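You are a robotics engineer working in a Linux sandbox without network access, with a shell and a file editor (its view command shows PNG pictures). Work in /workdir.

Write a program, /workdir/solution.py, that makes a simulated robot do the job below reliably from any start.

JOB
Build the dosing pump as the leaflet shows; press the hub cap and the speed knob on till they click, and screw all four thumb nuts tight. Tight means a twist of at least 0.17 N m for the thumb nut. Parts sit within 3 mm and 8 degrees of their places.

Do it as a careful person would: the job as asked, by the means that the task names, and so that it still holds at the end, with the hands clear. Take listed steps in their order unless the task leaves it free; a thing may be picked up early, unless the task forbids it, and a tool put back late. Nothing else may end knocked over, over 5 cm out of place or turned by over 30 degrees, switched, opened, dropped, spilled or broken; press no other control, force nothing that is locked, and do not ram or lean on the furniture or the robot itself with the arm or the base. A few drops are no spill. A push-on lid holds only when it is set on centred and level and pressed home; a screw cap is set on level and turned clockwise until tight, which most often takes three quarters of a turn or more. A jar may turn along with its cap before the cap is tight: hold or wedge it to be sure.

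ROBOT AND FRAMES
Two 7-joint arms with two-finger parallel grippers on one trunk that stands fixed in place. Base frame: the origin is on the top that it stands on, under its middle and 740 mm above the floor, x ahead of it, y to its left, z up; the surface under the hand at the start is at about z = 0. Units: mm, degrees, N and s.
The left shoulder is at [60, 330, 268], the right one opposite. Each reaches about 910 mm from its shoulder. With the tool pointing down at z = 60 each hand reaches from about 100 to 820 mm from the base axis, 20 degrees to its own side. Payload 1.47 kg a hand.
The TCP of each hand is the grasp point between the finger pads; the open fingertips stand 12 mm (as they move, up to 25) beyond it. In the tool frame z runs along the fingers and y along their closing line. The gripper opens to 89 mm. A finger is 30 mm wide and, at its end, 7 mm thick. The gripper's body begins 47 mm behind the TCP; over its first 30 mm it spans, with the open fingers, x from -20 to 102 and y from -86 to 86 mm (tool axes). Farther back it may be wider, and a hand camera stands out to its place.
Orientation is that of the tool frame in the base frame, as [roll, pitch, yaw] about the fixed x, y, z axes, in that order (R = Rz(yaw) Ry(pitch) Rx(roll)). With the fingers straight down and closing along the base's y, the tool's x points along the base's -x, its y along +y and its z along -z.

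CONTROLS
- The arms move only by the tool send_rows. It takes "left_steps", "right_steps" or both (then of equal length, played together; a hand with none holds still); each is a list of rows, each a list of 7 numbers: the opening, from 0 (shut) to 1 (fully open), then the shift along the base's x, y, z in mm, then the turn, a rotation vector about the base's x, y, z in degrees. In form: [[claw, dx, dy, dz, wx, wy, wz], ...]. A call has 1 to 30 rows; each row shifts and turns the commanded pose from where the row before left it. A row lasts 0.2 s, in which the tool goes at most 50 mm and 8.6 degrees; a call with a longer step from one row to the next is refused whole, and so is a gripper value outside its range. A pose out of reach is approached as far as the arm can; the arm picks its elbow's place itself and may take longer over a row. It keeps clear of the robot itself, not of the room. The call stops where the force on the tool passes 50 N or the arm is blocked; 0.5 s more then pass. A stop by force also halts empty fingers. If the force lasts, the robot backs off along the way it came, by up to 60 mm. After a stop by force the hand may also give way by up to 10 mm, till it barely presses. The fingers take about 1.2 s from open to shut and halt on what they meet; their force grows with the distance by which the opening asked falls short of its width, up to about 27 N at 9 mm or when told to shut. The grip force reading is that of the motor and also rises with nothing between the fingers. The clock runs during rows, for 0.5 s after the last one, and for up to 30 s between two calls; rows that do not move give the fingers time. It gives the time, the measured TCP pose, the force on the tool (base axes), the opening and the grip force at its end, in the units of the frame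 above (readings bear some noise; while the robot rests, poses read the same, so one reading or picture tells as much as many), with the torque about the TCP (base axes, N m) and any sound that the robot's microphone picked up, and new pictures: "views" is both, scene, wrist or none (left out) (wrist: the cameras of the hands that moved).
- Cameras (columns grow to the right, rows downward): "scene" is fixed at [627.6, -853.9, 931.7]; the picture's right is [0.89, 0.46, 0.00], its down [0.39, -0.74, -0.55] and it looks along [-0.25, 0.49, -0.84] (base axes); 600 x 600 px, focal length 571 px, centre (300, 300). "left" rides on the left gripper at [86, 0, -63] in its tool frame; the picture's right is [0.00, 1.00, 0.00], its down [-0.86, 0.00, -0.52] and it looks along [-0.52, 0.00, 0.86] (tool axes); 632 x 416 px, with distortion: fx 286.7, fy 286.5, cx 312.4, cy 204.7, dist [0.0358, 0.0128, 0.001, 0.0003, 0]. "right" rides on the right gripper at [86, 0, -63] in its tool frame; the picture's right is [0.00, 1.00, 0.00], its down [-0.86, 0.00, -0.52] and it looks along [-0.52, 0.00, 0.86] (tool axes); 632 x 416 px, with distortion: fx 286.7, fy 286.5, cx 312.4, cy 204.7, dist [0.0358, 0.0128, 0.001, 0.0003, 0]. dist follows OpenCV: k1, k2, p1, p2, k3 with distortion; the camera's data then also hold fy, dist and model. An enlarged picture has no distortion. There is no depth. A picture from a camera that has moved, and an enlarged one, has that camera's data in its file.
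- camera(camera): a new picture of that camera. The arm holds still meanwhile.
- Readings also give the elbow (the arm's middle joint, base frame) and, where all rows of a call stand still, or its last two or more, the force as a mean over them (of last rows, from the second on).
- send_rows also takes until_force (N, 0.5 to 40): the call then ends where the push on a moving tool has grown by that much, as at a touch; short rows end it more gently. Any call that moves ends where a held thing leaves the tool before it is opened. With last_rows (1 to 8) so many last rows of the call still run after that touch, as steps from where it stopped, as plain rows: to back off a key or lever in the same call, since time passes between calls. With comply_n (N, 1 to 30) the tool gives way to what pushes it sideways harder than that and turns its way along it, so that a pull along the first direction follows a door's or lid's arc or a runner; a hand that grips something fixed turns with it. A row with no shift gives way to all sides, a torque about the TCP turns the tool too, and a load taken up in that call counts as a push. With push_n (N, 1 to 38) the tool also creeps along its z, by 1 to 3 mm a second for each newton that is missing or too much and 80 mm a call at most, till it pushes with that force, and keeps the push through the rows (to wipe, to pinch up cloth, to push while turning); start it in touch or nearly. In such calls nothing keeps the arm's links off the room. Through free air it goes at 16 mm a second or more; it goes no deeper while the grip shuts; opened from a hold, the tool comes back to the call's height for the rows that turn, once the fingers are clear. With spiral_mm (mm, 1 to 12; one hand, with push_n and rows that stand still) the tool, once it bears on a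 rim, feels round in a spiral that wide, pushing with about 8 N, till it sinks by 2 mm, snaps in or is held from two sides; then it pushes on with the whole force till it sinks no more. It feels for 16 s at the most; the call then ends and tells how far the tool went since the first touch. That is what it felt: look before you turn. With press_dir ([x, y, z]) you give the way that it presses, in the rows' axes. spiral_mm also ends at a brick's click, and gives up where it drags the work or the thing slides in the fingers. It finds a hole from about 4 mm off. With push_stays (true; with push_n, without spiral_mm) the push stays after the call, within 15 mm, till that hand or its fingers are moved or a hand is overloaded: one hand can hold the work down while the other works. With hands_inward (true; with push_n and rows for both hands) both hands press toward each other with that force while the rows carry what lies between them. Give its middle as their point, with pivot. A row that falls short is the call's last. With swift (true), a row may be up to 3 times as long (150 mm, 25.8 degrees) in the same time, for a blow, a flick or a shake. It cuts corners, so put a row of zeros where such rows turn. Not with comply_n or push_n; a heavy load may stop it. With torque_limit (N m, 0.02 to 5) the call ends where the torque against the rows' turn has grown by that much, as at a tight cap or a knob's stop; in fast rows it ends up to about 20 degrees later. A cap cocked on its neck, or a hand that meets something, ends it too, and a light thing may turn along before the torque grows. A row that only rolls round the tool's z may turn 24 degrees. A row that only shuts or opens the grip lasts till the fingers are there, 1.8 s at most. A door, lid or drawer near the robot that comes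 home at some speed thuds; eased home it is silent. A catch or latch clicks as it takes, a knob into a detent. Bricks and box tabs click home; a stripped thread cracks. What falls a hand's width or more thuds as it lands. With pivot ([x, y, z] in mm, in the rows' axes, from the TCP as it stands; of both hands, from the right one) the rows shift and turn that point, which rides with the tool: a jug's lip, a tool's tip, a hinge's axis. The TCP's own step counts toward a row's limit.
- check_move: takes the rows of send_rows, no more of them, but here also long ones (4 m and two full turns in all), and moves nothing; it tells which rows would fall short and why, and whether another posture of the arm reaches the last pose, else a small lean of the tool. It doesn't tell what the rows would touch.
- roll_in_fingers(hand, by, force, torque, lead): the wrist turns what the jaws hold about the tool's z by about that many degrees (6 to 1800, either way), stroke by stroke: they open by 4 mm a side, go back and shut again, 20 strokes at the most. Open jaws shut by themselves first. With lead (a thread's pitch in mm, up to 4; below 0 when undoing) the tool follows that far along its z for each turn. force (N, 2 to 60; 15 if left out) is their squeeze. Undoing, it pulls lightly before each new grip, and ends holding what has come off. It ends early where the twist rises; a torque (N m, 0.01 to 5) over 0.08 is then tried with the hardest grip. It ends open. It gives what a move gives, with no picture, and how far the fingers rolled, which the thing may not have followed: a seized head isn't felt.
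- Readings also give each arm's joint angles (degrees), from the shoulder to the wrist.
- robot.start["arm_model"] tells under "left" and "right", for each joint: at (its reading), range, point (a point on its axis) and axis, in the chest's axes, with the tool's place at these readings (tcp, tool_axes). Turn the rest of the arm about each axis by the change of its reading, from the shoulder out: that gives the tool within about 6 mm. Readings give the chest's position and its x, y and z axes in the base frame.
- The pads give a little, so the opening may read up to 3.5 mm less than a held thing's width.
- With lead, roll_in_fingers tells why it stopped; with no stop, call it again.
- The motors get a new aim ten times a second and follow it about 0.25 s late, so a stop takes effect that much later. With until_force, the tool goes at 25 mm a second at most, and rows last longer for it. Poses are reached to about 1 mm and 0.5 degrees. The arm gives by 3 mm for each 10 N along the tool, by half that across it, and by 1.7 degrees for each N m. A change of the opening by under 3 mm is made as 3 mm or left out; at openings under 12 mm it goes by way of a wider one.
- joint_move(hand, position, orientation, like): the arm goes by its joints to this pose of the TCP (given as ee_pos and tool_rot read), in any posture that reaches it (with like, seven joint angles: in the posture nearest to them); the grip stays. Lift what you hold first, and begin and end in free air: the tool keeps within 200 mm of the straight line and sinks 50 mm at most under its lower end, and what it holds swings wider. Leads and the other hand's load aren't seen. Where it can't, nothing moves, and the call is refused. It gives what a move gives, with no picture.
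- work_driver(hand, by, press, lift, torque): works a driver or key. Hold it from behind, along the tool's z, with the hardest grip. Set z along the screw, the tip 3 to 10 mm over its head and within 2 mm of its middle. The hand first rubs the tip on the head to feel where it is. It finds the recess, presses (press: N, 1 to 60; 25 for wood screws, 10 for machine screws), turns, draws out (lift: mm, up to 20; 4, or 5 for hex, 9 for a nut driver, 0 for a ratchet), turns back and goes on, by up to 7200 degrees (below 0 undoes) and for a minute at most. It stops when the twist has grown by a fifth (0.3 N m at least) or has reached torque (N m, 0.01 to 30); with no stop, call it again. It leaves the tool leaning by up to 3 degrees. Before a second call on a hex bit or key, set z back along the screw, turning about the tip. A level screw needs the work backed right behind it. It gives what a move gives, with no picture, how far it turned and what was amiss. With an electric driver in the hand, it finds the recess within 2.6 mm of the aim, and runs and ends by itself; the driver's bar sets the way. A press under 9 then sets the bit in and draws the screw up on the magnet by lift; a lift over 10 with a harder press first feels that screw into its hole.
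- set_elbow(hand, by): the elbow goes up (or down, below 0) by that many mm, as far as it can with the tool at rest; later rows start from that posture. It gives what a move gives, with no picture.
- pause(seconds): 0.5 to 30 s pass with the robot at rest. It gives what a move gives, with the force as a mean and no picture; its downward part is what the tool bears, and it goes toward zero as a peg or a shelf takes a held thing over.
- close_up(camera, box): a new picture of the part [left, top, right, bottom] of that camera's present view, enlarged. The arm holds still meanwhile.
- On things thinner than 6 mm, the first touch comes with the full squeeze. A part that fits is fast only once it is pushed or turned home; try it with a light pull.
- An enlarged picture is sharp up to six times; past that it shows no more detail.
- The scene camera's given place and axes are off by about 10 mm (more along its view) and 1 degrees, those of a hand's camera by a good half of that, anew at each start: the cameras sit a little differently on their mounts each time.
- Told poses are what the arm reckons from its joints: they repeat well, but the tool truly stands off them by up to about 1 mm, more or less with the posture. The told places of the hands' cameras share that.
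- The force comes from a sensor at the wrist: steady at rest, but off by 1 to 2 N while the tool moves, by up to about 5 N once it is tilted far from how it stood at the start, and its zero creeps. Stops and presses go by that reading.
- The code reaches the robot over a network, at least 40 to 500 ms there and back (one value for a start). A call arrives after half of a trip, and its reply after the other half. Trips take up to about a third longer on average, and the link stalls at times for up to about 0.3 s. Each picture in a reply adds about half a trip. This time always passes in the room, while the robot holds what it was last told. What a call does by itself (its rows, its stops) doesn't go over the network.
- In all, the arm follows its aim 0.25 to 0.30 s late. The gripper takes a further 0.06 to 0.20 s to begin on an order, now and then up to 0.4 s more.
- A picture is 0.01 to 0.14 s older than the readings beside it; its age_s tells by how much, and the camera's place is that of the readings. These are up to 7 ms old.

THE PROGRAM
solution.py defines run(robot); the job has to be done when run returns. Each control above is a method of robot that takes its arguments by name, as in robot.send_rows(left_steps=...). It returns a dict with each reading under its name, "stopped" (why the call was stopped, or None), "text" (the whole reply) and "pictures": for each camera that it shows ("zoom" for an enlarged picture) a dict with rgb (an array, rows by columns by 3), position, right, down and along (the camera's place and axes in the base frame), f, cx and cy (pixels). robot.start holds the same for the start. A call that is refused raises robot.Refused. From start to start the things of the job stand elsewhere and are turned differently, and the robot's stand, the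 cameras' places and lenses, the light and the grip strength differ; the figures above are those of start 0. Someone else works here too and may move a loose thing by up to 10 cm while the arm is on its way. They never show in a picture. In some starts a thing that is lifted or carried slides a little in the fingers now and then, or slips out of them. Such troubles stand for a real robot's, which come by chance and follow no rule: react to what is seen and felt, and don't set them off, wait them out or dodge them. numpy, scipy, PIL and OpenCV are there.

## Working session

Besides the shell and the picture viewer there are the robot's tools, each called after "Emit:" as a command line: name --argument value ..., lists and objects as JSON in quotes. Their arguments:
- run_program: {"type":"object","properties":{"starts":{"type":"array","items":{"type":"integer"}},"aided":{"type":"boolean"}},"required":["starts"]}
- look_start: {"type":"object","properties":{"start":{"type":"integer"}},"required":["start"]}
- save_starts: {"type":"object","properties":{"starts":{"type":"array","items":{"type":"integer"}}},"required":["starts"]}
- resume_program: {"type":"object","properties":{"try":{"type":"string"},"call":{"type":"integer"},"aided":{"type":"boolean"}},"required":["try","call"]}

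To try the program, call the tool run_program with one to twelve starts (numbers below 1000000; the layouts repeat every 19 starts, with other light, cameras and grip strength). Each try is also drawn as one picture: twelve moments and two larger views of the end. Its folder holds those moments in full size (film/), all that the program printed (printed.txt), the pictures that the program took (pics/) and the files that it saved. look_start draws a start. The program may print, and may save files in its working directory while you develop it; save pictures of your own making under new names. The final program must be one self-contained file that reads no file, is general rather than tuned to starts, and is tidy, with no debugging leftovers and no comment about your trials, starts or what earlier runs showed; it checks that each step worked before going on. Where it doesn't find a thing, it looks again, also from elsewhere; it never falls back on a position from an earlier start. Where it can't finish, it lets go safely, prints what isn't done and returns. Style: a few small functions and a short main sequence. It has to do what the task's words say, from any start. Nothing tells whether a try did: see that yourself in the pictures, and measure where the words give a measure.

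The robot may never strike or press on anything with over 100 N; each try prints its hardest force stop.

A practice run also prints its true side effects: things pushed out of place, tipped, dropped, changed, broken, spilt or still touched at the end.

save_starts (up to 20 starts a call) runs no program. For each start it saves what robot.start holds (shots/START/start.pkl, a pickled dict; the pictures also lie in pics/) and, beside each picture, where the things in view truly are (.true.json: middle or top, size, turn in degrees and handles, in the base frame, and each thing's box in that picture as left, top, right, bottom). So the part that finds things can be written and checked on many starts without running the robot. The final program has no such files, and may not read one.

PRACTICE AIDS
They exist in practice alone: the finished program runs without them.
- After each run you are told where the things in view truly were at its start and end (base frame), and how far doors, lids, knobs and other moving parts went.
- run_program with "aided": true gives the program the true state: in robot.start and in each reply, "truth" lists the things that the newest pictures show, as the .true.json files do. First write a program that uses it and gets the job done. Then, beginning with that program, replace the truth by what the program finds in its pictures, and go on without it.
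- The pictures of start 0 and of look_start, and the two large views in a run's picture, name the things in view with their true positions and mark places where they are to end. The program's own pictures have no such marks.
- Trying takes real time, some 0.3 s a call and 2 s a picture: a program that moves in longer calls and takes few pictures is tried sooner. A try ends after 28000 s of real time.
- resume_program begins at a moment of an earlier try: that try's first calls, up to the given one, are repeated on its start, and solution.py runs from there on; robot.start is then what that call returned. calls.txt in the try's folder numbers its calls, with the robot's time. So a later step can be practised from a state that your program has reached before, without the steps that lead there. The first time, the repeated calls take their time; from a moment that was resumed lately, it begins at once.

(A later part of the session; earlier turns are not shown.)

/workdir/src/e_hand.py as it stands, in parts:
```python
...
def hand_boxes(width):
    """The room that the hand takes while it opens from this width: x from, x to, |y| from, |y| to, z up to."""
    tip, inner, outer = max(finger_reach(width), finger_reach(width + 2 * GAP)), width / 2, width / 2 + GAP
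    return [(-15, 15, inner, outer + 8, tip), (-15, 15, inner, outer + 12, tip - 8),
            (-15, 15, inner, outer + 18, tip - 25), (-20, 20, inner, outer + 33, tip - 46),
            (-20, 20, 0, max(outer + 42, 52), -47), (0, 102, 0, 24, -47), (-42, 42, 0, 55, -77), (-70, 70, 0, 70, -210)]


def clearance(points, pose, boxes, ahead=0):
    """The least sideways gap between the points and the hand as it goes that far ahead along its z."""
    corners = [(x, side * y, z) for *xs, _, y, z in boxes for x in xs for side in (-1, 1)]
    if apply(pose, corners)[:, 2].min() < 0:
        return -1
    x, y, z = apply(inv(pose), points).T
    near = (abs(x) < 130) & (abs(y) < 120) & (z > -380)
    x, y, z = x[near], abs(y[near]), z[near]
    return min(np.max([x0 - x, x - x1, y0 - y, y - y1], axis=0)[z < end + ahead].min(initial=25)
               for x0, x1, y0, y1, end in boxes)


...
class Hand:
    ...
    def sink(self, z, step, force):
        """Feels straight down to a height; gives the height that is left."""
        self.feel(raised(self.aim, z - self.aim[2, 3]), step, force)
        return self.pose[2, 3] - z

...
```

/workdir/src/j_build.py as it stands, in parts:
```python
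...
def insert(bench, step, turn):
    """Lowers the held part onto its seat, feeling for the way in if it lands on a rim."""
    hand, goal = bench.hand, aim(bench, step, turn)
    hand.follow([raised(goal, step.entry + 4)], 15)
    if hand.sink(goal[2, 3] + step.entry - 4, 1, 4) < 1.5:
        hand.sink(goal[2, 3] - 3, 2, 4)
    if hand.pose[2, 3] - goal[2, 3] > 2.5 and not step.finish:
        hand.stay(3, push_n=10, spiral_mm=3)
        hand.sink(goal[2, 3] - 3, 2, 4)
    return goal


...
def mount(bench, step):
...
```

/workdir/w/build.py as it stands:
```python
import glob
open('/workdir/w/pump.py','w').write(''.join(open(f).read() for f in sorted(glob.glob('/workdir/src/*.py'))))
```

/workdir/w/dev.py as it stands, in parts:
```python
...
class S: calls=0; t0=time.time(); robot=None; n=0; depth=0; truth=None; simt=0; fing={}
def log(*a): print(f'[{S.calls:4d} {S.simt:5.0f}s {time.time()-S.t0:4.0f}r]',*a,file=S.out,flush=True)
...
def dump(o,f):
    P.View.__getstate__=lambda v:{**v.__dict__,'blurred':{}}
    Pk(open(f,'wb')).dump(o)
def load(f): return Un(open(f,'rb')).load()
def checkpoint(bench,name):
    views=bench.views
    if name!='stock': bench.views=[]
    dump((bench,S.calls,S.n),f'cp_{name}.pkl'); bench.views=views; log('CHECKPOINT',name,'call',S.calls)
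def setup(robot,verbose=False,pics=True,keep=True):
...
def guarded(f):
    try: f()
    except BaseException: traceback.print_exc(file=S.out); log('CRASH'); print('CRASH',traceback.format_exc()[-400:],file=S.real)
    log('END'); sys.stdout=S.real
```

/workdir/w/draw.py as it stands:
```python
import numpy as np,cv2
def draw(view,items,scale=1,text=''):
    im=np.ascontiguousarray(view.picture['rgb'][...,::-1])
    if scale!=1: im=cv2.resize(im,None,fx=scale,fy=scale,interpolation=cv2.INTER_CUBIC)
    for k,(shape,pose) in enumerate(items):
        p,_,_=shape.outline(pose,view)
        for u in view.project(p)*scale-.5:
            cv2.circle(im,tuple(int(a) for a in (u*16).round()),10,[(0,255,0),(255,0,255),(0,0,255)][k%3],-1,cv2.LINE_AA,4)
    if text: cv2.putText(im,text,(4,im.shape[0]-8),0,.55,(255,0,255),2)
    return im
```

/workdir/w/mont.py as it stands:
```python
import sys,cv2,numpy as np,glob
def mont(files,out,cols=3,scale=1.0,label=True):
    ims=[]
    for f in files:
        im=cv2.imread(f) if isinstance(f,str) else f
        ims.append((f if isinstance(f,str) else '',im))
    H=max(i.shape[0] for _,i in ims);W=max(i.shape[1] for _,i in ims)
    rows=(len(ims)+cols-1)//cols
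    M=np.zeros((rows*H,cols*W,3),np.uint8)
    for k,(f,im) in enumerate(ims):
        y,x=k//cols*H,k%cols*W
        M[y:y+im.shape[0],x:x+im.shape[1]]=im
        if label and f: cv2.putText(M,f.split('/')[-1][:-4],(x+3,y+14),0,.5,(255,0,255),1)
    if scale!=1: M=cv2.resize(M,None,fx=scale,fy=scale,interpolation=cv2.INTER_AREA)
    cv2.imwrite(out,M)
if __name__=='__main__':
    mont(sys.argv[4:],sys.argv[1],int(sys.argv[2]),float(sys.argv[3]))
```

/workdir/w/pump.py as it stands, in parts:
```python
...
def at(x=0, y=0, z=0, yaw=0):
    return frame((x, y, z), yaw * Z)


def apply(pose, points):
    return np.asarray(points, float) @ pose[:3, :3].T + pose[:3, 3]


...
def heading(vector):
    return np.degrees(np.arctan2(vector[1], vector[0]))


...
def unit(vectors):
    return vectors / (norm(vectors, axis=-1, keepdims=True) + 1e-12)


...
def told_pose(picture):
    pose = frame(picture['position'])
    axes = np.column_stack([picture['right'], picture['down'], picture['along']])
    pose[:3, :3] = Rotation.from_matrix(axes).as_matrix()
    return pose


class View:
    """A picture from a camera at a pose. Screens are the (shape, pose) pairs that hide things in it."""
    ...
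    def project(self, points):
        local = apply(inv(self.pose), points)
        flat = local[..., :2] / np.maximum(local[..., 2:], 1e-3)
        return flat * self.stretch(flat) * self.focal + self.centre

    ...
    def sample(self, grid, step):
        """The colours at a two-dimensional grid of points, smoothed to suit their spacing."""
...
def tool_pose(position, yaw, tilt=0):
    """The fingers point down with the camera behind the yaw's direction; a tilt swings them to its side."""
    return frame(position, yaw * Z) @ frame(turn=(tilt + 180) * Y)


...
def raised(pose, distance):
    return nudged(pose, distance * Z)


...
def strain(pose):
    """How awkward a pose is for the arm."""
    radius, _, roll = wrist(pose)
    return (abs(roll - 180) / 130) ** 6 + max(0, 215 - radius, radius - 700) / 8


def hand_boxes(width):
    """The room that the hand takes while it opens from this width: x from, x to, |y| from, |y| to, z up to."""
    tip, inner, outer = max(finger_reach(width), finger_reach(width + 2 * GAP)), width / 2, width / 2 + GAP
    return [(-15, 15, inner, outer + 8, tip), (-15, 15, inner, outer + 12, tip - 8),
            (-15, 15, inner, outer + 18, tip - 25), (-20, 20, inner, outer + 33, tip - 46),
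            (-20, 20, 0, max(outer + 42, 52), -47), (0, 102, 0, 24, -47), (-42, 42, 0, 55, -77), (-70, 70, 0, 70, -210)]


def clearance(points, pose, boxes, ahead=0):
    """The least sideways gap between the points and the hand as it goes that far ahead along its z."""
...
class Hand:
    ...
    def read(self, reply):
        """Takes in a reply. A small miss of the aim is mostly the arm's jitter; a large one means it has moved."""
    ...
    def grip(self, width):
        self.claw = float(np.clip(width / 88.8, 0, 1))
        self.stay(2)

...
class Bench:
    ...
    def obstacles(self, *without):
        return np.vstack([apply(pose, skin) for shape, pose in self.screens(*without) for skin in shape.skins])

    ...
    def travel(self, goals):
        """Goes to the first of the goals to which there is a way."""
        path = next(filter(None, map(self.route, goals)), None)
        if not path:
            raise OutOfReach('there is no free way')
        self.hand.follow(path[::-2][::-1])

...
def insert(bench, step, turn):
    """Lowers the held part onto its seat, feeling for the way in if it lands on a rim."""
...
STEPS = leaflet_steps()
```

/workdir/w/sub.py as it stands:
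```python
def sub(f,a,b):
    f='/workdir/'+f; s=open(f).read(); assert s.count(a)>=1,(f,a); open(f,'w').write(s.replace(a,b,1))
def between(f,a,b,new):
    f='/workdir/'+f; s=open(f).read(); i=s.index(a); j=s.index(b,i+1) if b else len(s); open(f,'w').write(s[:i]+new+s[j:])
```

```bash
cd /workdir; sed -n 90,112p runs/014_start0/log.txt | cut -c1-250; cat > w/t_gap.py <<'E'
import sys; sys.path.insert(0,'/workdir/w')
from dev import *; from pump import *
b,_,_=load(sys.argv[1]); st=STEPS[int(sys.argv[2])]
seat=b.pump[st.on].pose@st.seat; ob=b.obstacles()
for g in st.kind.grips:
    res=[]
    for turn in st.kind.turns:
        pose=raised(seat,1.5)@at(yaw=turn)@g.pose
        gaps=[clearance(ob,pose,[bx]) for bx in hand_boxes(g.width)]
        res.append((round(min(gaps),1),turn,int(np.argmin(gaps)),round(strain(pose),1)))
    print(g.pose[:3,3],[tuple(map(float,r)) for r in sorted(res)[::-1][:5]])
E
python3 w/t_gap.py runs/014_start0/cp_5.pkl 5
```

```text
[ 215   354s  135r]   fit#67 DRIVE (291.8,-306.0,66.6 y-58.7 l0.3) d=[-0.19  0.22  0.05] t=[0.   0.   0.16] share=0.56 len=320
[ 215   354s  135r] aim (290.9,-331.4,114.2 roll256 tilt-0.2 wr230)
[ 217   360s  137r]   send_rows n=8 {'until_force': 4} [ 291.5 -331.1  115.7] w 8.0 F [-0.1  0.4 -0.1] T [-0.06 -0.01 -0.01] 
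[ 217   360s  137r]   feel left 0.8 off goal [0.65 0.3  1.48] [ 0.13 -0.02  0.13]
[ 218   362s  139r]   send_rows n=3 {'until_force': 4} [ 292.1 -331.2  113.8] w 8.0 F [-0.4  0.4  0.4] T [-0.04 -0.03 -0.01] stopped in row 3 TOUCH
[ 218   362s  139r]   feel left 2.8 off goal [ 1.25  0.2  -0.42] [ 0.1  -0.02  0.09]
[ 221   365s  142r]   fit#68 PIN (292.9,-327.2,69.0 y-58.8 l0.1) d=[ 0.67  0.15 -0.51] t=[-0.25  0.29  0.03] share=0.79 len=64
[ 221   365s  142r] CHECKPOINT 5 call 221
[ 221   365s  142r] === STEP 5 roller
[ 221   365s  142r] direct roller (296.8,38.1,0.2 y-0.1 l0.0) None
[ 222   365s  146r] righting roller (296.8,38.1,0.2 y-0.1 l0.0) ('pick', '(299.1,40.3,31.7 roll163 tilt25.0 wr318)', 'w', np.float64(18.0), 'tipping', 0, 'cost', np.float64(-0.9))
[ 225   374s  149r]   travel -> (280.7,22.7,85.8 roll161 tilt24.9 wr294)
[ 226   374s  149r]   fit#69 ROLLER (297.2,38.0,0.2 y-0.1 l0.0) d=[ 0.43 -0.1   0.  ] t=[ 0.    0.   -0.02] share=0.79 len=168
[ 228   379s  151r]   send_rows n=7 {'until_force': 6} [298.6  40.   31.7] w 25.6 F [-0.3  0.7 -0.1] T [-0.11 -0.05 -0.04] 
[ 228   379s  151r]   feel left 0.9 off goal [-0.89 -0.25  0.02] [ 0.06  0.2  -0.2 ]
[ 230   383s  153r] taken w 17.2 hold [-15.48   0.    27.43] nominal [-16.23   0.    27.16]
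[ 233   390s  159r]   travel -> (427.2,-651.5,92.6 roll180 tilt25.0 wr361)
[ 234   390s  160r]   fit#70 ROLLER (425.7,-650.5,61.3 y-85.9 l0.5) d=[ 0.37 -0.6   0.1 ] t=[0.01 0.17 0.07] share=0.66 len=130
[ 234   390s  160r] hold [-14.85   0.23  27.61] axis [ 24.25  -0.37 -51.92] w 17.2
[ 236   395s  164r]   send_rows n=11 {'until_force': 3} [ 427.1 -652.2   31.8] w 17.2 F [0.5 0.7 0.1] T [-0.1   0.06 -0.05] stopped in row 11 TOUCH
[ 236   395s  164r]   feel left 2.4 off goal [0.99 0.05 2.21] [-0.05 -0.06 -0.04]
[ 240   402s  166r]   travel -> (425.0,-651.0,123.1 roll180 tilt-0.1 wr487)
[ 241   402s  167r]   fit#71 NUT (433.2,-646.6,12.7 y-50.1 l90.0) d=[ 1.42 -0.53  4.5 ] t=[ 83.7  -39.12 -39.12] share=0.35 len=168
[ 0.   0.  31.1] [(-3.7, 240.0, 3.0, 0.0), (-3.7, 60.0, 3.0, 5.6), (-4.3, 270.0, 3.0, 0.0), (-4.3, 255.0, 3.0, 0.0), (-4.3, 90.0, 3.0, 3.0)]
[ 5.   0.  31.1] [(0.4, 270.0, 3.0, 0.0), (-1.7, 45.0, 3.0, 3.3), (-3.7, 60.0, 3.0, 5.7), (-3.9, 135.0, 3.0, 0.4), (-4.0, 30.0, 2.0, 1.9)]
[-5.   0.  31.1] [(0.4, 90.0, 3.0, 3.0), (-1.7, 225.0, 3.0, 0.0), (-3.7, 240.0, 3.0, 0.0), (-3.9, 315.0, 3.0, 0.0), (-4.0, 210.0, 2.0, 0.0)]
[ 0.   0.  38.6] [(-3.7, 240.0, 3.0, 0.0), (-3.7, 60.0, 3.0, 5.6), (-4.3, 270.0, 3.0, 0.0), (-4.3, 255.0, 3.0, 0.0), (-4.3, 90.0, 3.0, 3.0)]
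[ 5.   0.  38.6] [(0.4, 270.0, 3.0, 0.0), (-1.6, 45.0, 3.0, 3.3), (-3.7, 60.0, 3.0, 5.7), (-3.9, 135.0, 3.0, 0.4), (-3.9, 30.0, 1.0, 1.9)]
[-5.   0.  38.6] [(0.4, 90.0, 3.0, 3.0), (-1.6, 225.0, 3.0, 0.0), (-3.7, 240.0, 3.0, 0.0), (-3.9, 315.0, 3.0, 0.0), (-3.9, 210.0, 1.0, 0.0)]
```

```bash
cd /workdir; python3 w/mont.py w/m1.png 3 .85 runs/014_start0/fit0{45,46,47,51,52,53,56,57,62,63,67,68}.jpg
```

```text
(no output)
```

View /workdir/w/m1.png

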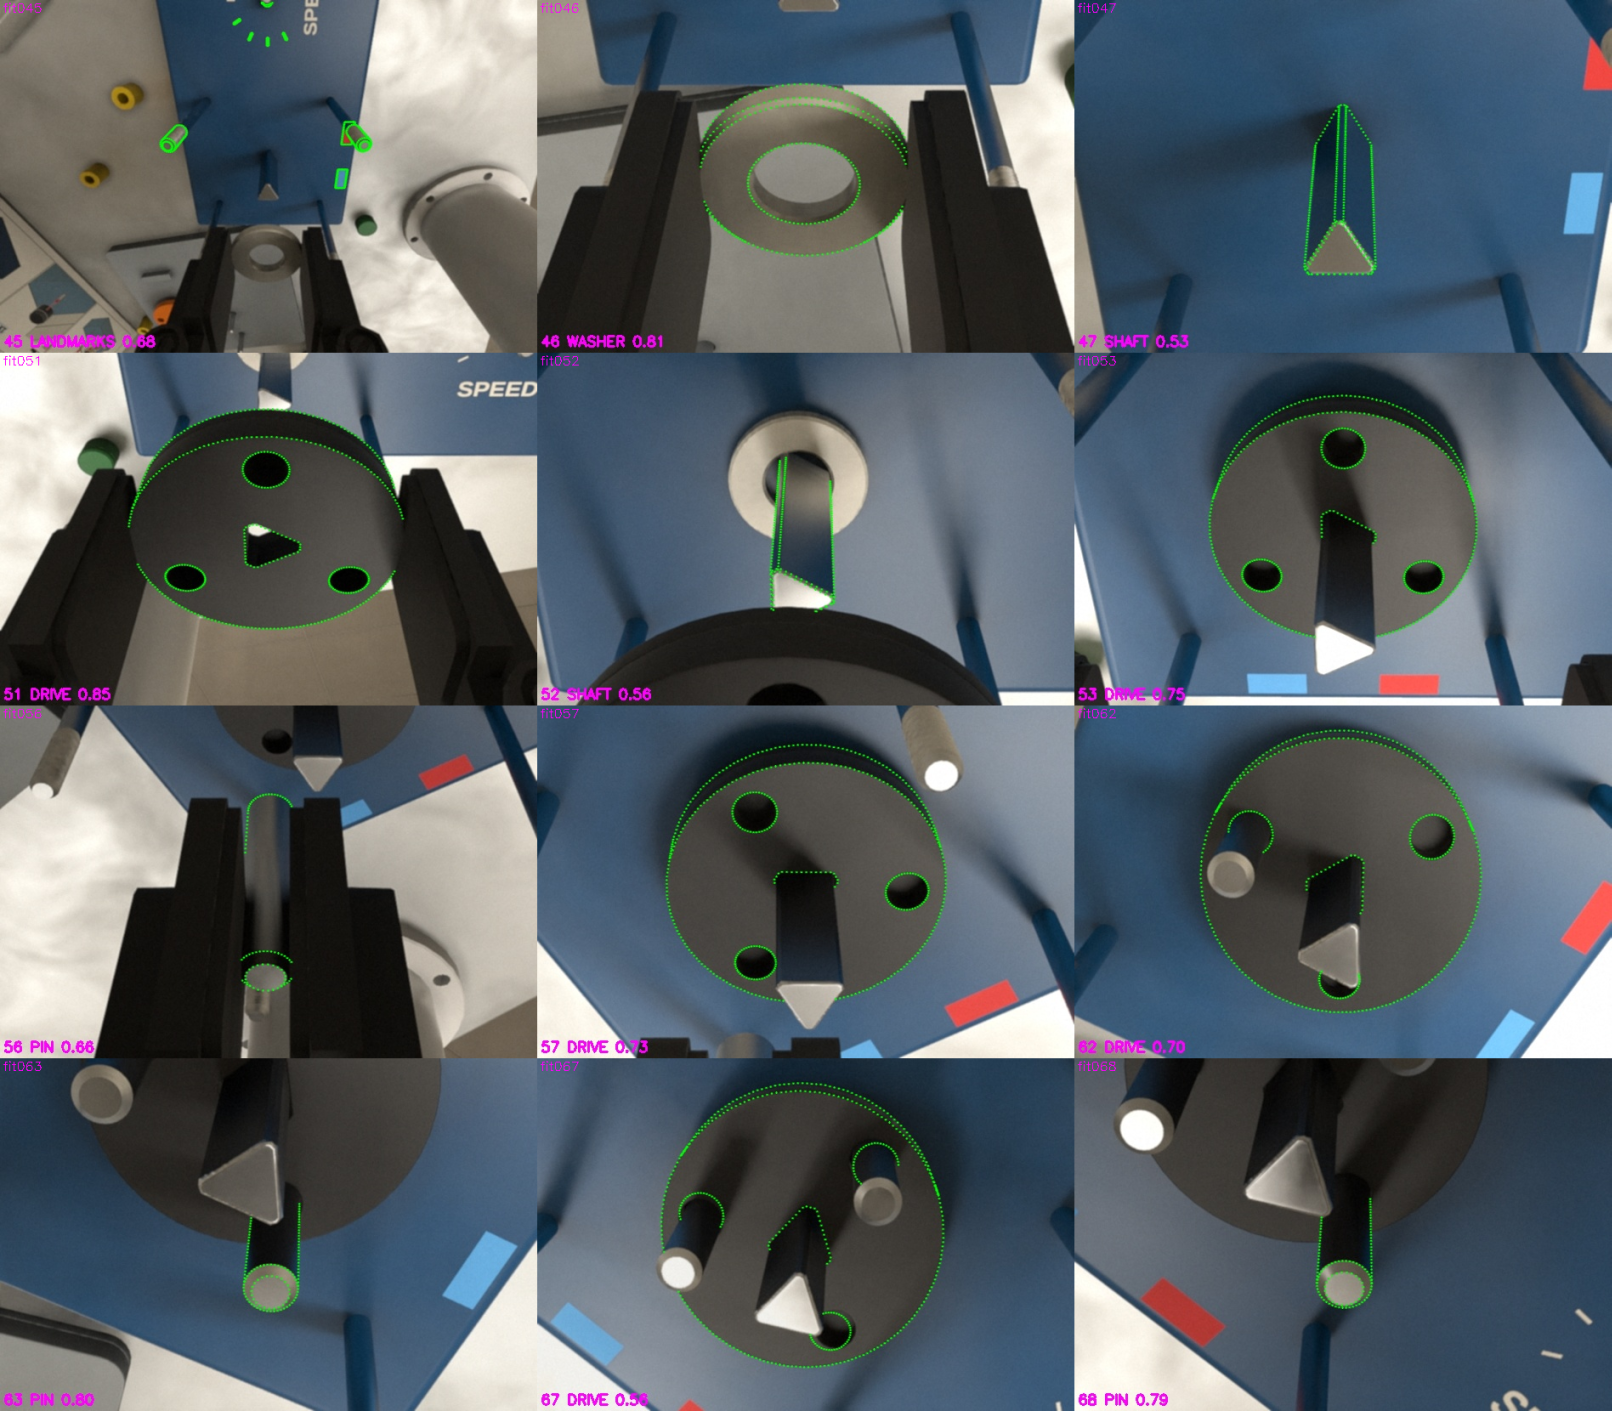

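```bash
cd /workdir; cat > solution.py <<'E'
import sys; sys.path.insert(0,'/workdir/w')
from dev import *
from pump import *
def run(robot):
    robot=setup(robot)
    def main():
        b,S.calls,S.n=load('/workdir/runs/011_start0/cp_stock.pkl'); h=b.hand; h.aim=h.pose; h.read(robot.start)
        eye=np.array(robot._r.camera(camera='scene')['pictures']['scene']['position']); p=np.array([520,-680,420.])
        ray=unit(p-eye); out=[]
        pose=tool_pose(p,heading(ray),0); el=np.degrees(np.arcsin(-ray[2])); pose=tool_pose(p,heading(ray),el)
        print(ray,pose[:3,2],pose[:3,2]@ray)
        for roll in (0,90):
            g=pose@at(yaw=roll); b.travel([g])
            for w in (8,26,58,89):
                h.grip(w); pic=robot._r.camera(camera='scene')['pictures']['scene']; v=View(pic,told_pose(pic)); c=v.project(apply(h.pose,(0,0,-45)))
                z=robot._r.close_up(camera='scene',box=[int(c[0]-110),int(c[1]-110),int(c[0]+110),int(c[1]+110)])['pictures']['zoom']
                out.append((roll,h.width,h.pose,z))
        pickle.dump(out,open('grip.pkl','wb'))
    guarded(main)
E
```

```text
(no output)
```

Emit:
resume_program --try "011_start0" --call 113

```text
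start 0: the program ran to its end; ended at 211 s after 29 calls; force stops 0; side effects: none; picture: runs/015_start0/film.png
truly, at the start (base frame, mm): pump motor middle [307.0, -331.0, 69.0], turned -59.0 degrees; thrust washer middle [318.0, -79.0, 22.0], turned -48.0 degrees; drive disc middle [221.0, 29.0, 25.0], turned -48.0 degrees; roller pin middle [169.0, -18.0, 22.0], turned -48.0 degrees; roller middle [297.0, 39.0, 10.0], turned -30.0 degrees; roller pin middle [202.0, -55.0, 22.0], turned -48.0 degrees; roller middle [409.0, -272.0, 10.0], turned 71.0 degrees; roller pin middle [235.0, -92.0, 22.0], turned -48.0 degrees; roller middle [417.0, -180.0, 10.0], turned -148.0 degrees; keeper disc middle [271.0, -27.0, 24.0], turned -48.0 degrees; track housing middle [534.0, -311.0, 28.0], turned -115.0 degrees; inlet fitting middle [509.0, -541.0, 15.0], turned -129.0 degrees; outlet fitting middle [733.0, -569.0, 15.0], turned 27.0 degrees; pump cover middle [666.0, -399.0, 30.0], turned -41.0 degrees; speed knob middle [456.0, -390.0, 9.0], turned 128.0 degrees; thumb nut middle [783.0, -539.0, 8.0], turned -49.0 degrees
truly, at the end (base frame, mm): pump motor middle [307.0, -331.0, 69.0], turned -59.0 degrees; thrust washer middle [318.0, -79.0, 22.0], turned -48.0 degrees; drive disc middle [221.0, 29.0, 25.0], turned -48.0 degrees; roller pin middle [169.0, -18.0, 22.0], turned -48.0 degrees; roller middle [297.0, 39.0, 10.0], turned -30.0 degrees; roller pin middle [202.0, -55.0, 22.0], turned -48.0 degrees; roller middle [409.0, -272.0, 10.0], turned 71.0 degrees; roller pin middle [235.0, -92.0, 22.0], turned -48.0 degrees; roller middle [417.0, -180.0, 10.0], turned -148.0 degrees; keeper disc middle [271.0, -27.0, 24.0], turned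 -48.0 degrees; track housing middle [534.0, -311.0, 28.0], turned -115.0 degrees; inlet fitting middle [509.0, -541.0, 15.0], turned -129.0 degrees; outlet fitting middle [733.0, -569.0, 15.0], turned 27.0 degrees; pump cover middle [666.0, -399.0, 30.0], turned -41.0 degrees; hub cap middle [145.0, -267.0, 7.0], turned 65.0 degrees; speed knob middle [456.0, -390.0, 9.0], turned 128.0 degrees
```

```bash
cd /workdir; cat runs/015_start0/log.txt | cut -c1-200; cat > w/t_grip.py <<'E'
import sys; sys.path.insert(0,'/workdir/w')
from dev import *; from pump import *; from mont import mont
ims=[]
for roll,w,pose,z in pickle.load(open('runs/015_start0/grip.pkl','rb')):
    v=View(z,told_pose(z)); s=2.4
    zz,aa=np.mgrid[-110:40:1/s,-90:90:1/s]
    g=np.dstack([0*aa,aa,zz]) if roll==0 else np.dstack([aa,0*aa,zz])
    im=v.sample(apply(pose,g),.2); im=(255*(im/255)**.55).astype(np.uint8)[...,::-1].copy()
    for k in range(-80,81,20): cv2.line(im,(int((k+90)*s),0),(int((k+90)*s),999),(255,0,255),1); cv2.putText(im,str(k),(int((k+90)*s)+2,10),0,.35,(0,255,0))
    for k in range(-100,41,20): cv2.line(im,(0,int((k+110)*s)),(999,int((k+110)*s)),(255,0,255),1); cv2.putText(im,str(k),(2,int((k+110)*s)-2),0,.35,(0,255,0))
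    ims.append(im)
mont(ims,'w/m1.png',4)
E
python3 w/t_grip.py
```

```text
[-0.2   0.32 -0.93] [ 0.49 -0.79 -0.37] 4.449996931252319e-15
[ 115   181s    3r]   send_rows n=18 {} [ 520.6 -680.   420.2] w 88.8 F [ 1.7  0.5 -0.4] T [-0.06  0.08 -0.21] 
[ 115   181s    3r]   travel -> (520.6,-680.0,420.2 roll141 tilt68.0 wr335)
[ 121   199s   13r]   travel -> (519.7,-679.9,419.9 roll51 tilt0.0 wr333)
[ 125   210s   21r] END
```

View /workdir/w/m1.png

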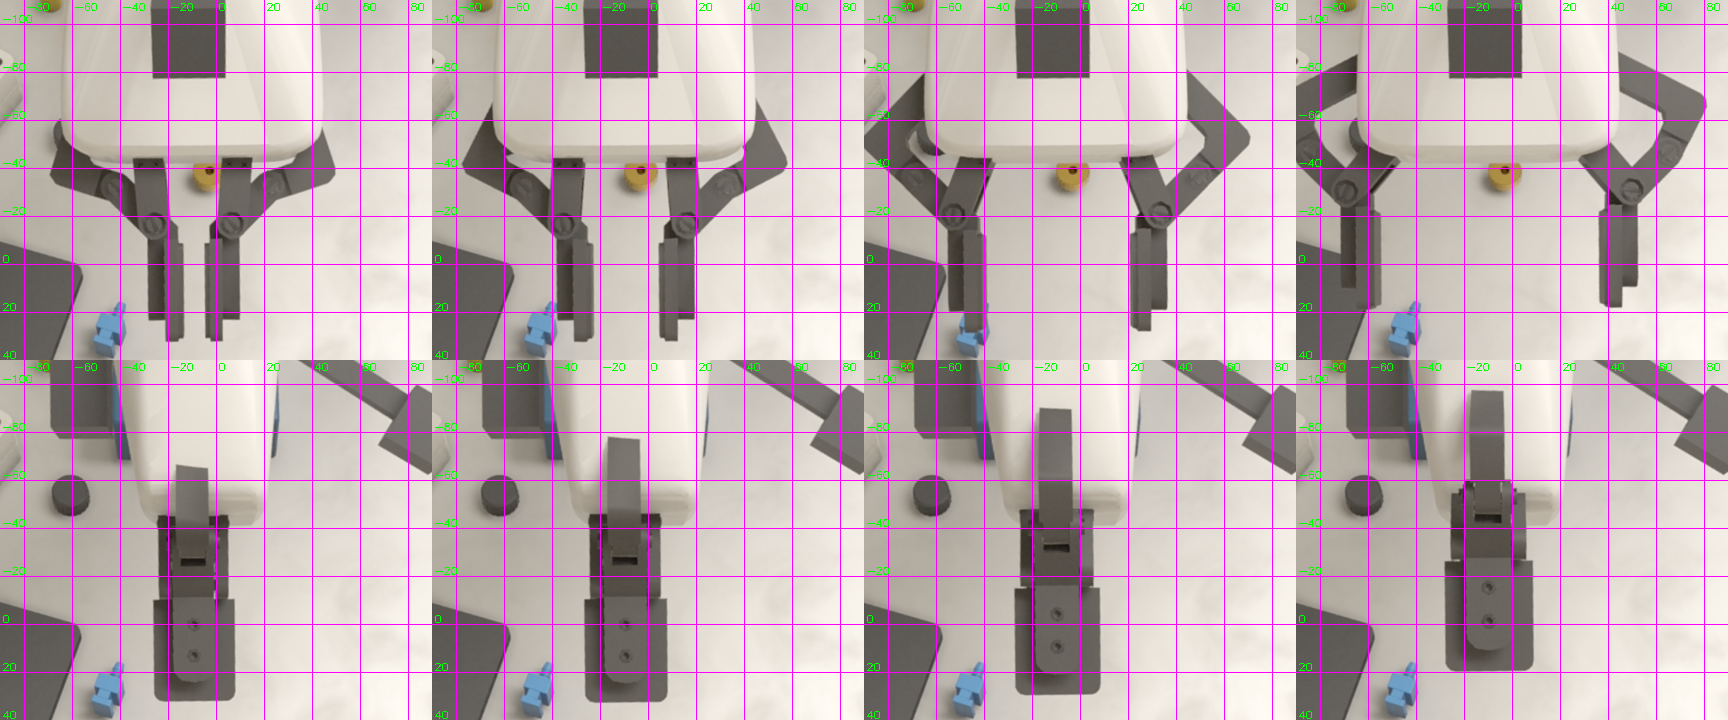

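```bash
cd /workdir; python3 - <<'E'
import sys; sys.path.insert(0,'w')
from sub import *
between('src/e_hand.py','    return [(-15, 15, inner, outer + 8','\n\ndef clearance','''    finger = [(15, 7.5, 0), (8.5, 14, 8), (14, 20, 37), (14, 33, 49), (7, 50, 58)]
    body = [(-20, 20, 0, 52, -47), (0, 102, 0, 24, -47), (-42, 42, 0, 55, -77), (-70, 70, 0, 70, -210)]
    return [(-half, half, inner, outer + thick, tip - back) for half, thick, back in finger] + body
''')
sub('src/j_build.py','''    if hand.sink(goal[2, 3] + step.entry - 4, 1, 4) < 1.5:
        hand.sink(goal[2, 3] - 3, 2, 4)
''','''    if hand.sink(goal[2, 3] + step.entry - 4, 1, 8) < 1.5:
        hand.sink(goal[2, 3] - 3, 2, 6)
''')
E
python3 w/build.py; python3 w/t_gap.py runs/014_start0/cp_5.pkl 5
cat > w/mk.py <<'E'
import sys
src,first,last=sys.argv[1:4]
open('/workdir/solution.py','w').write(f'''import sys; sys.path.insert(0,'/workdir/w')
from dev import *
def run(robot):
    robot=setup(robot)
    def main():
        b,S.calls,S.n=load('/workdir/runs/{src}/cp_{first if first!="0" else "stock"}.pkl'); b.hand.aim=getattr(b.hand,'aim',b.hand.pose); b.hand.read(robot.start)
        for i,st in list(enumerate(P.STEPS))[{first}:{last}]:
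            log('=== STEP',i,st.kind.name); P.mount(b,st); checkpoint(b,i+1)
    guarded(main)
''')
import subprocess; print(subprocess.run(f'grep "CHECKPOINT {first if first!="0" else "stock"} " /workdir/runs/{src}/log.txt',shell=True,capture_output=True,text=True).stdout)
E
python3 w/mk.py 014_start0 5 19; sed -n '108,110p' runs/014_start0/calls.txt; tail -1 runs/014_start0/calls.txt; head -2 runs/014_start0/calls.txt
```

```text
[ 0.   0.  31.1] [(1.4, 270.0, 3.0, 0.0), (1.4, 90.0, 3.0, 3.0), (-3.7, 240.0, 3.0, 0.0), (-3.7, 60.0, 3.0, 5.6), (-3.9, 225.0, 0.0, 0.0)]
[ 5.   0.  31.1] [(3.1, 270.0, 0.0, 0.0), (0.9, 45.0, 0.0, 3.3), (-1.8, 135.0, 0.0, 0.4), (-2.7, 30.0, 0.0, 1.9), (-3.5, 255.0, 3.0, 0.0)]
[-5.   0.  31.1] [(3.1, 90.0, 0.0, 3.0), (0.9, 225.0, 0.0, 0.0), (-1.8, 315.0, 0.0, 0.0), (-2.7, 210.0, 0.0, 0.0), (-3.5, 75.0, 3.0, 5.2)]
[ 0.   0.  38.6] [(3.4, 270.0, 2.0, 0.0), (3.4, 90.0, 2.0, 3.0), (2.3, 255.0, 0.0, 0.0), (2.3, 75.0, 0.0, 5.3), (0.8, 285.0, 0.0, 0.0)]
[ 5.   0.  38.6] [(5.0, 75.0, 0.0, 5.3), (4.9, 60.0, 0.0, 5.7), (3.8, 105.0, 0.0, 1.7), (3.2, 270.0, 0.0, 0.0), (2.8, 90.0, 2.0, 3.1)]
[-5.   0.  38.6] [(5.0, 255.0, 0.0, 0.0), (4.9, 240.0, 0.0, 0.0), (3.8, 285.0, 0.0, 0.0), (3.2, 90.0, 0.0, 3.0), (2.8, 270.0, 2.0, 0.0)]
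[ 221   365s  142r] CHECKPOINT 5 call 221

108 164.4 s check_move
109 166.6 s send_rows
110 166.9 s close_up
321 511.5 s close_up
1 3.1 s send_rows
2 4.2 s send_rows
```

Emit:
resume_program --try "014_start0" --call 221

```text
start 0: the program ran to its end; ended at 516 s after 106 calls; force stops 0; side effects: dp hub is still touched; picture: runs/016_start0/film.png
truly, at the start (base frame, mm): pump motor middle [307.0, -331.0, 69.0], turned -59.0 degrees; thrust washer middle [318.0, -79.0, 22.0], turned -48.0 degrees; drive disc middle [221.0, 29.0, 25.0], turned -48.0 degrees; roller pin middle [169.0, -18.0, 22.0], turned -48.0 degrees; roller middle [297.0, 39.0, 10.0], turned -30.0 degrees; roller pin middle [202.0, -55.0, 22.0], turned -48.0 degrees; roller middle [409.0, -272.0, 10.0], turned 71.0 degrees; roller pin middle [235.0, -92.0, 22.0], turned -48.0 degrees; roller middle [417.0, -180.0, 10.0], turned -148.0 degrees; keeper disc middle [271.0, -27.0, 24.0], turned -48.0 degrees; track housing middle [534.0, -311.0, 28.0], turned -115.0 degrees; inlet fitting middle [509.0, -541.0, 15.0], turned -129.0 degrees; outlet fitting middle [733.0, -569.0, 15.0], turned 27.0 degrees; pump cover middle [666.0, -399.0, 30.0], turned -41.0 degrees; speed knob middle [456.0, -390.0, 9.0], turned 128.0 degrees; thumb nut middle [783.0, -539.0, 8.0], turned -49.0 degrees
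truly, at the end (base frame, mm): pump motor middle [307.0, -331.0, 69.0], turned -59.0 degrees; thrust washer middle [292.0, -306.0, 64.0], turned 131.0 degrees; drive disc middle [292.0, -306.0, 70.0], turned -177.0 degrees; roller pin middle [310.0, -295.0, 87.0], turned -88.0 degrees; roller middle [310.0, -295.0, 85.0], turned -118.0 degrees; roller pin middle [274.0, -296.0, 87.0], turned -132.0 degrees; roller middle [294.0, -327.0, 85.0], turned -49.0 degrees; roller pin middle [293.0, -327.0, 87.0], turned -32.0 degrees; roller middle [274.0, -296.0, 85.0], turned 153.0 degrees; keeper disc middle [292.0, -306.0, 98.0], turned -59.0 degrees; track housing middle [534.0, -311.0, 28.0], turned -115.0 degrees; inlet fitting middle [509.0, -541.0, 15.0], turned -129.0 degrees; outlet fitting middle [733.0, -569.0, 15.0], turned 27.0 degrees; pump cover middle [666.0, -399.0, 30.0], turned -41.0 degrees; hub cap middle [145.0, -267.0, 24.0], turned 65.0 degrees; speed knob middle [456.0, -390.0, 9.0], turned 128.0 degrees
CRASH in take
    hand.lift(APPROACH)
    ~~~~~~~~~^^^^^^^^^^
  File "/workdir/w/pump.py", line 666, in lift
    self.follow([raised(self.aim, distance / 4), raised(self.aim, distance)], 20)
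    ~~~~~~~~~~~^^^^^^^^^^^^^^^^^^^^^^^^^^^^^^^^^^^^^^^^^^^^^^^^^^^^^^^^^^^^^^^^^^
  File "/workdir/w/pump.py", line 663, in follow
    raise Trouble(stopped or 'the arm fell short')
pump.Trouble: the arm fell short
```

```bash
cd /workdir; cat runs/016_start0/log.txt | grep -v -E 'travel|LANDMARKS|taken|CHECKP' | grep -v "'until_force': 6} .* w [0-9.]* F .*\] $" | cut -c1-300 | head -130
```

```text
[ 221     0s    0r] === STEP 5 roller
[ 223     0s    1r] direct roller (296.8,38.1,0.2 y-0.1 l0.0) ('pick', '(296.8,38.1,38.8 roll243 tilt-0.0 wr438)', 'turn', 270)
[ 224   368s    2r]   send_rows n=2 {} [ 291.5 -331.2  173.6] w 25.6 F [-0.2  0.3 -0.3] T [-0.04 -0.03 -0.01] 
[ 227   372s    5r]   fit#69 ROLLER (297.1,38.1,0.2 y-60.1 l0.0) d=[0.3  0.08 0.  ] t=[0.   0.   0.02] share=0.76 len=174
[ 229   376s    7r]   feel left 0.4 off goal [ 0.32 -0.14 -0.1 ] [-0.19  0.12 -0.2 ]
[ 235   384s   15r]   fit#71 ROLLER (310.1,-296.0,149.6 y-149.0 l0.4) d=[0.11 0.15 0.33] t=[-0.08  0.11  0.03] share=0.84 len=135
[ 235   384s   15r] hold [ 0.67 -0.07 38.07] axis [  0.03  -0.21 -57.3 ] w 17.6
[ 236   384s   17r]   fit#72 PIN (309.3,-294.6,68.7 y-58.9 l0.1) d=[-1.1   1.19  0.02] t=[-0.   -0.   -0.01] share=0.75 len=66
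[ 236   384s   17r] aim (308.9,-295.2,112.7 roll203 tilt0.0 wr252)
[ 238   390s   21r]   send_rows n=8 {'until_force': 8} [ 308.6 -295.5  139. ] w 17.6 F [-0.3  0.2  0.1] T [-0.03 -0.04  0.  ] 
[ 238   390s   21r]   feel left 0.4 off goal [-0.3  -0.25 26.25] [-0.18 -0.18  0.1 ]
[ 239   394s   26r]   send_rows n=15 {'until_force': 6} [ 309.  -295.4  113.1] w 17.6 F [-0.1  0.5  0.7] T [-0.06 -0.04  0.  ] stopped in row 15 TOUCH
[ 239   394s   26r]   feel left 3.4 off goal [ 0.1  -0.15  0.35] [-0.13 -0.13  0.08]
[ 242   397s   29r]   fit#73 ROLLER (309.9,-295.4,75.9 y-59.0 l0.0) d=[-0.55  0.49  1.2 ] t=[-0.08 -0.04 -0.07] share=0.82 len=164
[ 242   397s   29r] === STEP 6 roller
[ 244   397s   30r] direct roller (416.2,-180.6,0.2 y-0.0 l0.0) ('pick', '(416.2,-180.6,31.3 roll187 tilt-0.0 wr386)', 'turn', 210)
[ 248   404s   34r]   fit#74 ROLLER (416.2,-180.8,0.2 y-150.0 l0.0) d=[-0.   -0.26  0.  ] t=[0.   0.   0.01] share=0.82 len=174
[ 250   408s   37r]   feel left 1.0 off goal [ 0.48  0.85 -0.1 ] [-0.   -0.   -0.07]
[ 256   415s   50r]   fit#76 ROLLER (273.7,-298.1,149.8 y151.1 l0.5) d=[ 0.91 -0.95 -0.11] t=[-0.02  0.19  0.02] share=0.87 len=109
[ 256   415s   50r] hold [ 0.45  0.41 31.  ] axis [  0.15  -0.11 -57.3 ] w 17.2
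[ 257   415s   51r]   fit#77 PIN (273.4,-297.0,68.6 y-59.0 l0.3) d=[-0.    0.35  0.01] t=[-0.   -0.    0.02] share=0.83 len=66
[ 257   415s   51r] aim (273.1,-296.6,105.6 roll142 tilt-0.1 wr215)
[ 259   421s   56r]   send_rows n=8 {'until_force': 8} [ 272.9 -297.1  131.6] w 17.2 F [-0.2  0.2  0. ] T [-0.04 -0.04  0.  ] 
[ 259   421s   56r]   feel left 0.5 off goal [-0.23 -0.45 25.99] [0.17 0.19 0.17]
[ 260   425s   63r]   send_rows n=15 {'until_force': 6} [ 274.  -296.7  106. ] w 17.2 F [-0.3  0.   0.5] T [-0.04 -0.04 -0.01] stopped in row 15 TOUCH
[ 260   425s   63r]   feel left 3.5 off goal [ 0.87 -0.05  0.39] [0.04 0.19 0.13]
[ 263   428s   66r]   fit#78 ROLLER (273.8,-297.1,75.5 y-59.0 l0.3) d=[0.44 0.39 0.89] t=[-0.36  0.22  0.01] share=0.75 len=121
[ 263   428s   66r] === STEP 7 roller
[ 265   428s   68r] direct roller (409.4,-272.8,0.2 y0.1 l0.0) ('pick', '(409.4,-272.8,31.3 roll201 tilt-0.0 wr354)', 'turn', 150)
[ 269   435s   72r]   fit#79 ROLLER (409.4,-272.7,0.2 y-149.9 l0.0) d=[0.05 0.03 0.  ] t=[0.   0.   0.06] share=0.85 len=174
[ 271   439s   75r]   feel left 0.3 off goal [-0.02 -0.26  0.2 ] [-0.12 -0.19 -0.32]
[ 277   448s   90r]   fit#81 ROLLER (293.4,-327.0,149.6 y91.1 l0.2) d=[ 0.05 -0.04  0.59] t=[-0.    0.08 -0.  ] share=0.78 len=121
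[ 277   448s   90r] hold [ 0.32 -0.04 30.61] axis [  0.2   -0.08 -57.3 ] w 17.6
[ 278   448s   92r]   fit#82 PIN (293.1,-327.2,68.9 y-59.0 l0.1) d=[-0.07 -0.06  0.01] t=[ 0.  0. -0.] share=0.69 len=67
[ 278   448s   92r] aim (293.0,-326.7,105.5 roll90 tilt0.3 wr233)
[ 280   454s   97r]   send_rows n=9 {'until_force': 8} [ 293.5 -326.6  131.5] w 17.6 F [-0.2  0.4  0. ] T [-0.07 -0.02  0.  ] 
[ 280   454s   97r]   feel left 0.5 off goal [ 0.46  0.08 26.01] [-0.08 -0.06  0.18]
[ 281   459s  103r]   send_rows n=15 {'until_force': 6} [ 293.9 -326.5  106.1] w 17.6 F [-0.2  0.1  0.2] T [-0.03 -0.03  0.  ] stopped in row 15 TOUCH
[ 281   459s  103r]   feel left 3.7 off goal [0.86 0.18 0.61] [-0.06 -0.04  0.13]
[ 284   462s  106r]   fit#83 ROLLER (293.8,-327.8,75.7 y-59.1 l0.1) d=[ 0.62 -0.67  0.81] t=[-0.04 -0.   -0.07] share=0.84 len=151
[ 284   462s  107r] === STEP 8 keeper disc
[ 286   462s  107r] direct keeper disc (270.9,-27.2,20.2 y72.2 l0.0) ('pick', '(270.9,-27.2,42.7 roll167 tilt-0.0 wr369)', 'turn', 240)
[ 291   474s  115r]   fit#84 KEEPER (270.8,-27.2,20.2 y-167.8 l0.0) d=[-0.11  0.05  0.  ] t=[0. 0. 0.] share=0.81 len=365
[ 293   478s  117r]   feel left 0.6 off goal [ 0.48  0.17 -0.23] [-0.07 -0.07  0.18]
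[ 299   484s  126r]   fit#86 KEEPER (292.1,-306.0,157.3 y-178.5 l0.6) d=[0.61 0.23 0.18] t=[ 0.38 -0.12  0.15] share=0.80 len=325
[ 299   484s  126r] hold [ 0.3   0.11 22.32] axis [ -0.2    0.36 -57.3 ] w 58.0
[ 300   484s  128r]   fit#87 SHAFT (291.5,-306.2,0.3 y-58.7 l0.0) d=[-0.1   0.05 -0.01] t=[ 0.    0.   -0.32] share=0.49 len=90
[ 300   484s  128r] aim (291.2,-306.1,117.6 roll205 tilt-0.2 wr233)
[ 302   490s  132r]   send_rows n=9 {'until_force': 8} [ 291.4 -306.1  130.1] w 58.0 F [-0.2  0.1 -0.2] T [-0.01 -0.02  0.01] 
[ 302   490s  132r]   feel left 0.6 off goal [ 0.17  0.04 12.46] [0.17 0.01 0.16]
[ 303   493s  137r]   send_rows n=8 {'until_force': 6} [ 292.  -305.9  117.4] w 58.0 F [-0.6  0.1  0.8] T [-0.04 -0.03  0.  ] stopped in row 8 TOUCH
[ 303   493s  137r]   feel left 2.8 off goal [ 0.77  0.24 -0.24] [ 0.04 -0.04  0.12]
[ 306   496s  141r]   fit#88 KEEPER (292.0,-306.3,95.2 y-58.4 l0.4) d=[ 0.34 -0.02 -0.15] t=[ 0.13 -0.38  0.07] share=0.76 len=329
[ 306   496s  141r] === STEP 9 hub cap
[ 307   496s  142r]   check: right hand would fall short: row 12, 13, 14, 15, 16 (row 12: the arm would meet the robot's body; short by 10.0 mm and 0.0 degrees; no clear posture reaches the last pose
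[ 308   496s  142r]   check: right hand would fall short: row 12, 13, 14, 15, 16 (row 12: the arm would meet the robot's body; short by 9.0 mm and 0.0 degrees; no clear posture reaches the last pose 
[ 309   496s  143r]   check: right hand would fall short: row 13, 14, 15, 16 (row 13: the arm would meet the robot's body; short by 20.0 mm and 1.0 degrees; no clear posture reaches the last pose fro
[ 310   496s  143r]   check: right hand would fall short: row 13, 14, 15, 16 (row 13: the arm would meet the robot's body; short by 17.0 mm and 0.0 degrees; no clear posture reaches the last pose fro
[ 311   496s  144r]   check: right hand would fall short: row 13, 14, 15, 16 (row 13: the arm would meet the robot's body; short by 18.0 mm and 1.0 degrees; no clear posture reaches the last pose fro
[ 312   496s  144r]   check: right hand would fall short: row 12, 13, 14, 15, 16 (row 12: the arm would meet the robot's body; short by 7.0 mm and 0.0 degrees; no clear posture reaches the last pose 
[ 313   496s  145r]   check: right hand would fall short: row 12, 13, 14, 15, 16 (row 12: the arm would meet the robot's body; short by 6.0 mm and 0.0 degrees; no clear posture reaches the last pose 
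[ 314   496s  145r]   check: right hand would fall short: row 13, 14, 15, 16 (row 13: the arm would meet the robot's body; short by 15.0 mm and 1.0 degrees; no clear posture reaches the last pose fro
[ 315   496s  146r]   check: right hand would fall short: row 11, 12, 13, 14, 15, 16 (row 11: the arm would meet the robot's body; short by 4.0 mm and 0.0 degrees; no clear posture reaches the last p
[ 316   496s  146r]   check: right hand would fall short: row 12, 13, 14, 15, 16 (row 12: the arm would meet the robot's body; short by 16.0 mm and 0.0 degrees; no clear posture reaches the last pose
[ 317   496s  147r]   check: right hand would fall short: row 12, 13, 14, 15, 16 (row 12: the arm would meet the robot's body; short by 20.0 mm and 1.0 degrees; no clear posture reaches the last pose
[ 318   496s  147r]   check: right hand would fall short: row 12, 13, 14, 15, 16 (row 12: the arm would meet the robot's body; short by 20.0 mm and 1.0 degrees; no clear posture reaches the last pose
[ 318   496s  147r] direct hub cap (144.6,-268.2,0.2 y-0.0 l0.0) None
[ 319   496s  151r] righting hub cap (144.6,-268.2,0.2 y-0.0 l0.0) ('pick', '(144.6,-268.3,30.6 roll177 tilt-22.0 wr217)', 'w', np.float64(22.0), 'tipping', 0, 'cost', np.float64(0.0))
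[ 323   508s  155r]   fit#89 CAP (144.3,-268.0,0.2 y0.0 l0.0) d=[-0.29  0.23  0.  ] t=[0.   0.   0.07] share=0.86 len=141
[ 325   512s  157r]   feel left 0.4 off goal [ 0.32  0.13 -0.16] [ 0.   -0.    0.13]
[ 327   515s  160r]   send_rows n=4 {} [ 144.7 -267.5   48.1] w 22.0 F [-0.4 -0.4  0. ] T [ 0.06 -0.06 -0.01] right hand out of reach, approached as far as the arm can: row 2 (row 2: the arm would meet the robot's body; short by 13.0 mm and 0.0 degrees)
Traceback (most recent call last):
  File "/workdir/w/dev.py", line 100, in guarded
    try: f()
         ~^^
  File "solution.py", line 8, in main
    log('=== STEP',i,st.kind.name); P.mount(b,st); checkpoint(b,i+1)
                                    ~~~~~~~^^^^^^
  File "/workdir/w/pump.py", line 1226, in mount
    rearrange(bench, thing)
    ~~~~~~~~~^^^^^^^^^^^^^^
  File "/workdir/w/pump.py", line 1157, in rearrange
    take(bench, thing, grip)
    ~~~~^^^^^^^^^^^^^^^^^^^^
  File "/workdir/w/dev.py", line 50, in g
    try: r=f(*a,**k)
           ~^^^^^^^^
  File "/workdir/w/pump.py", line 1108, in take
    hand.lift(APPROACH)
    ~~~~~~~~~^^^^^^^^^^
  File "/workdir/w/pump.py", line 666, in lift
    self.follow([raised(self.aim, distance / 4), raised(self.aim, distance)], 20)
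    ~~~~~~~~~~~^^^^^^^^^^^^^^^^^^^^^^^^^^^^^^^^^^^^^^^^^^^^^^^^^^^^^^^^^^^^^^^^^^
  File "/workdir/w/pump.py", line 663, in follow
    raise Trouble(stopped or 'the arm fell short')
pump.Trouble: the arm fell short
[ 327   515s  160r] CRASH
[ 327   515s  160r] END
```

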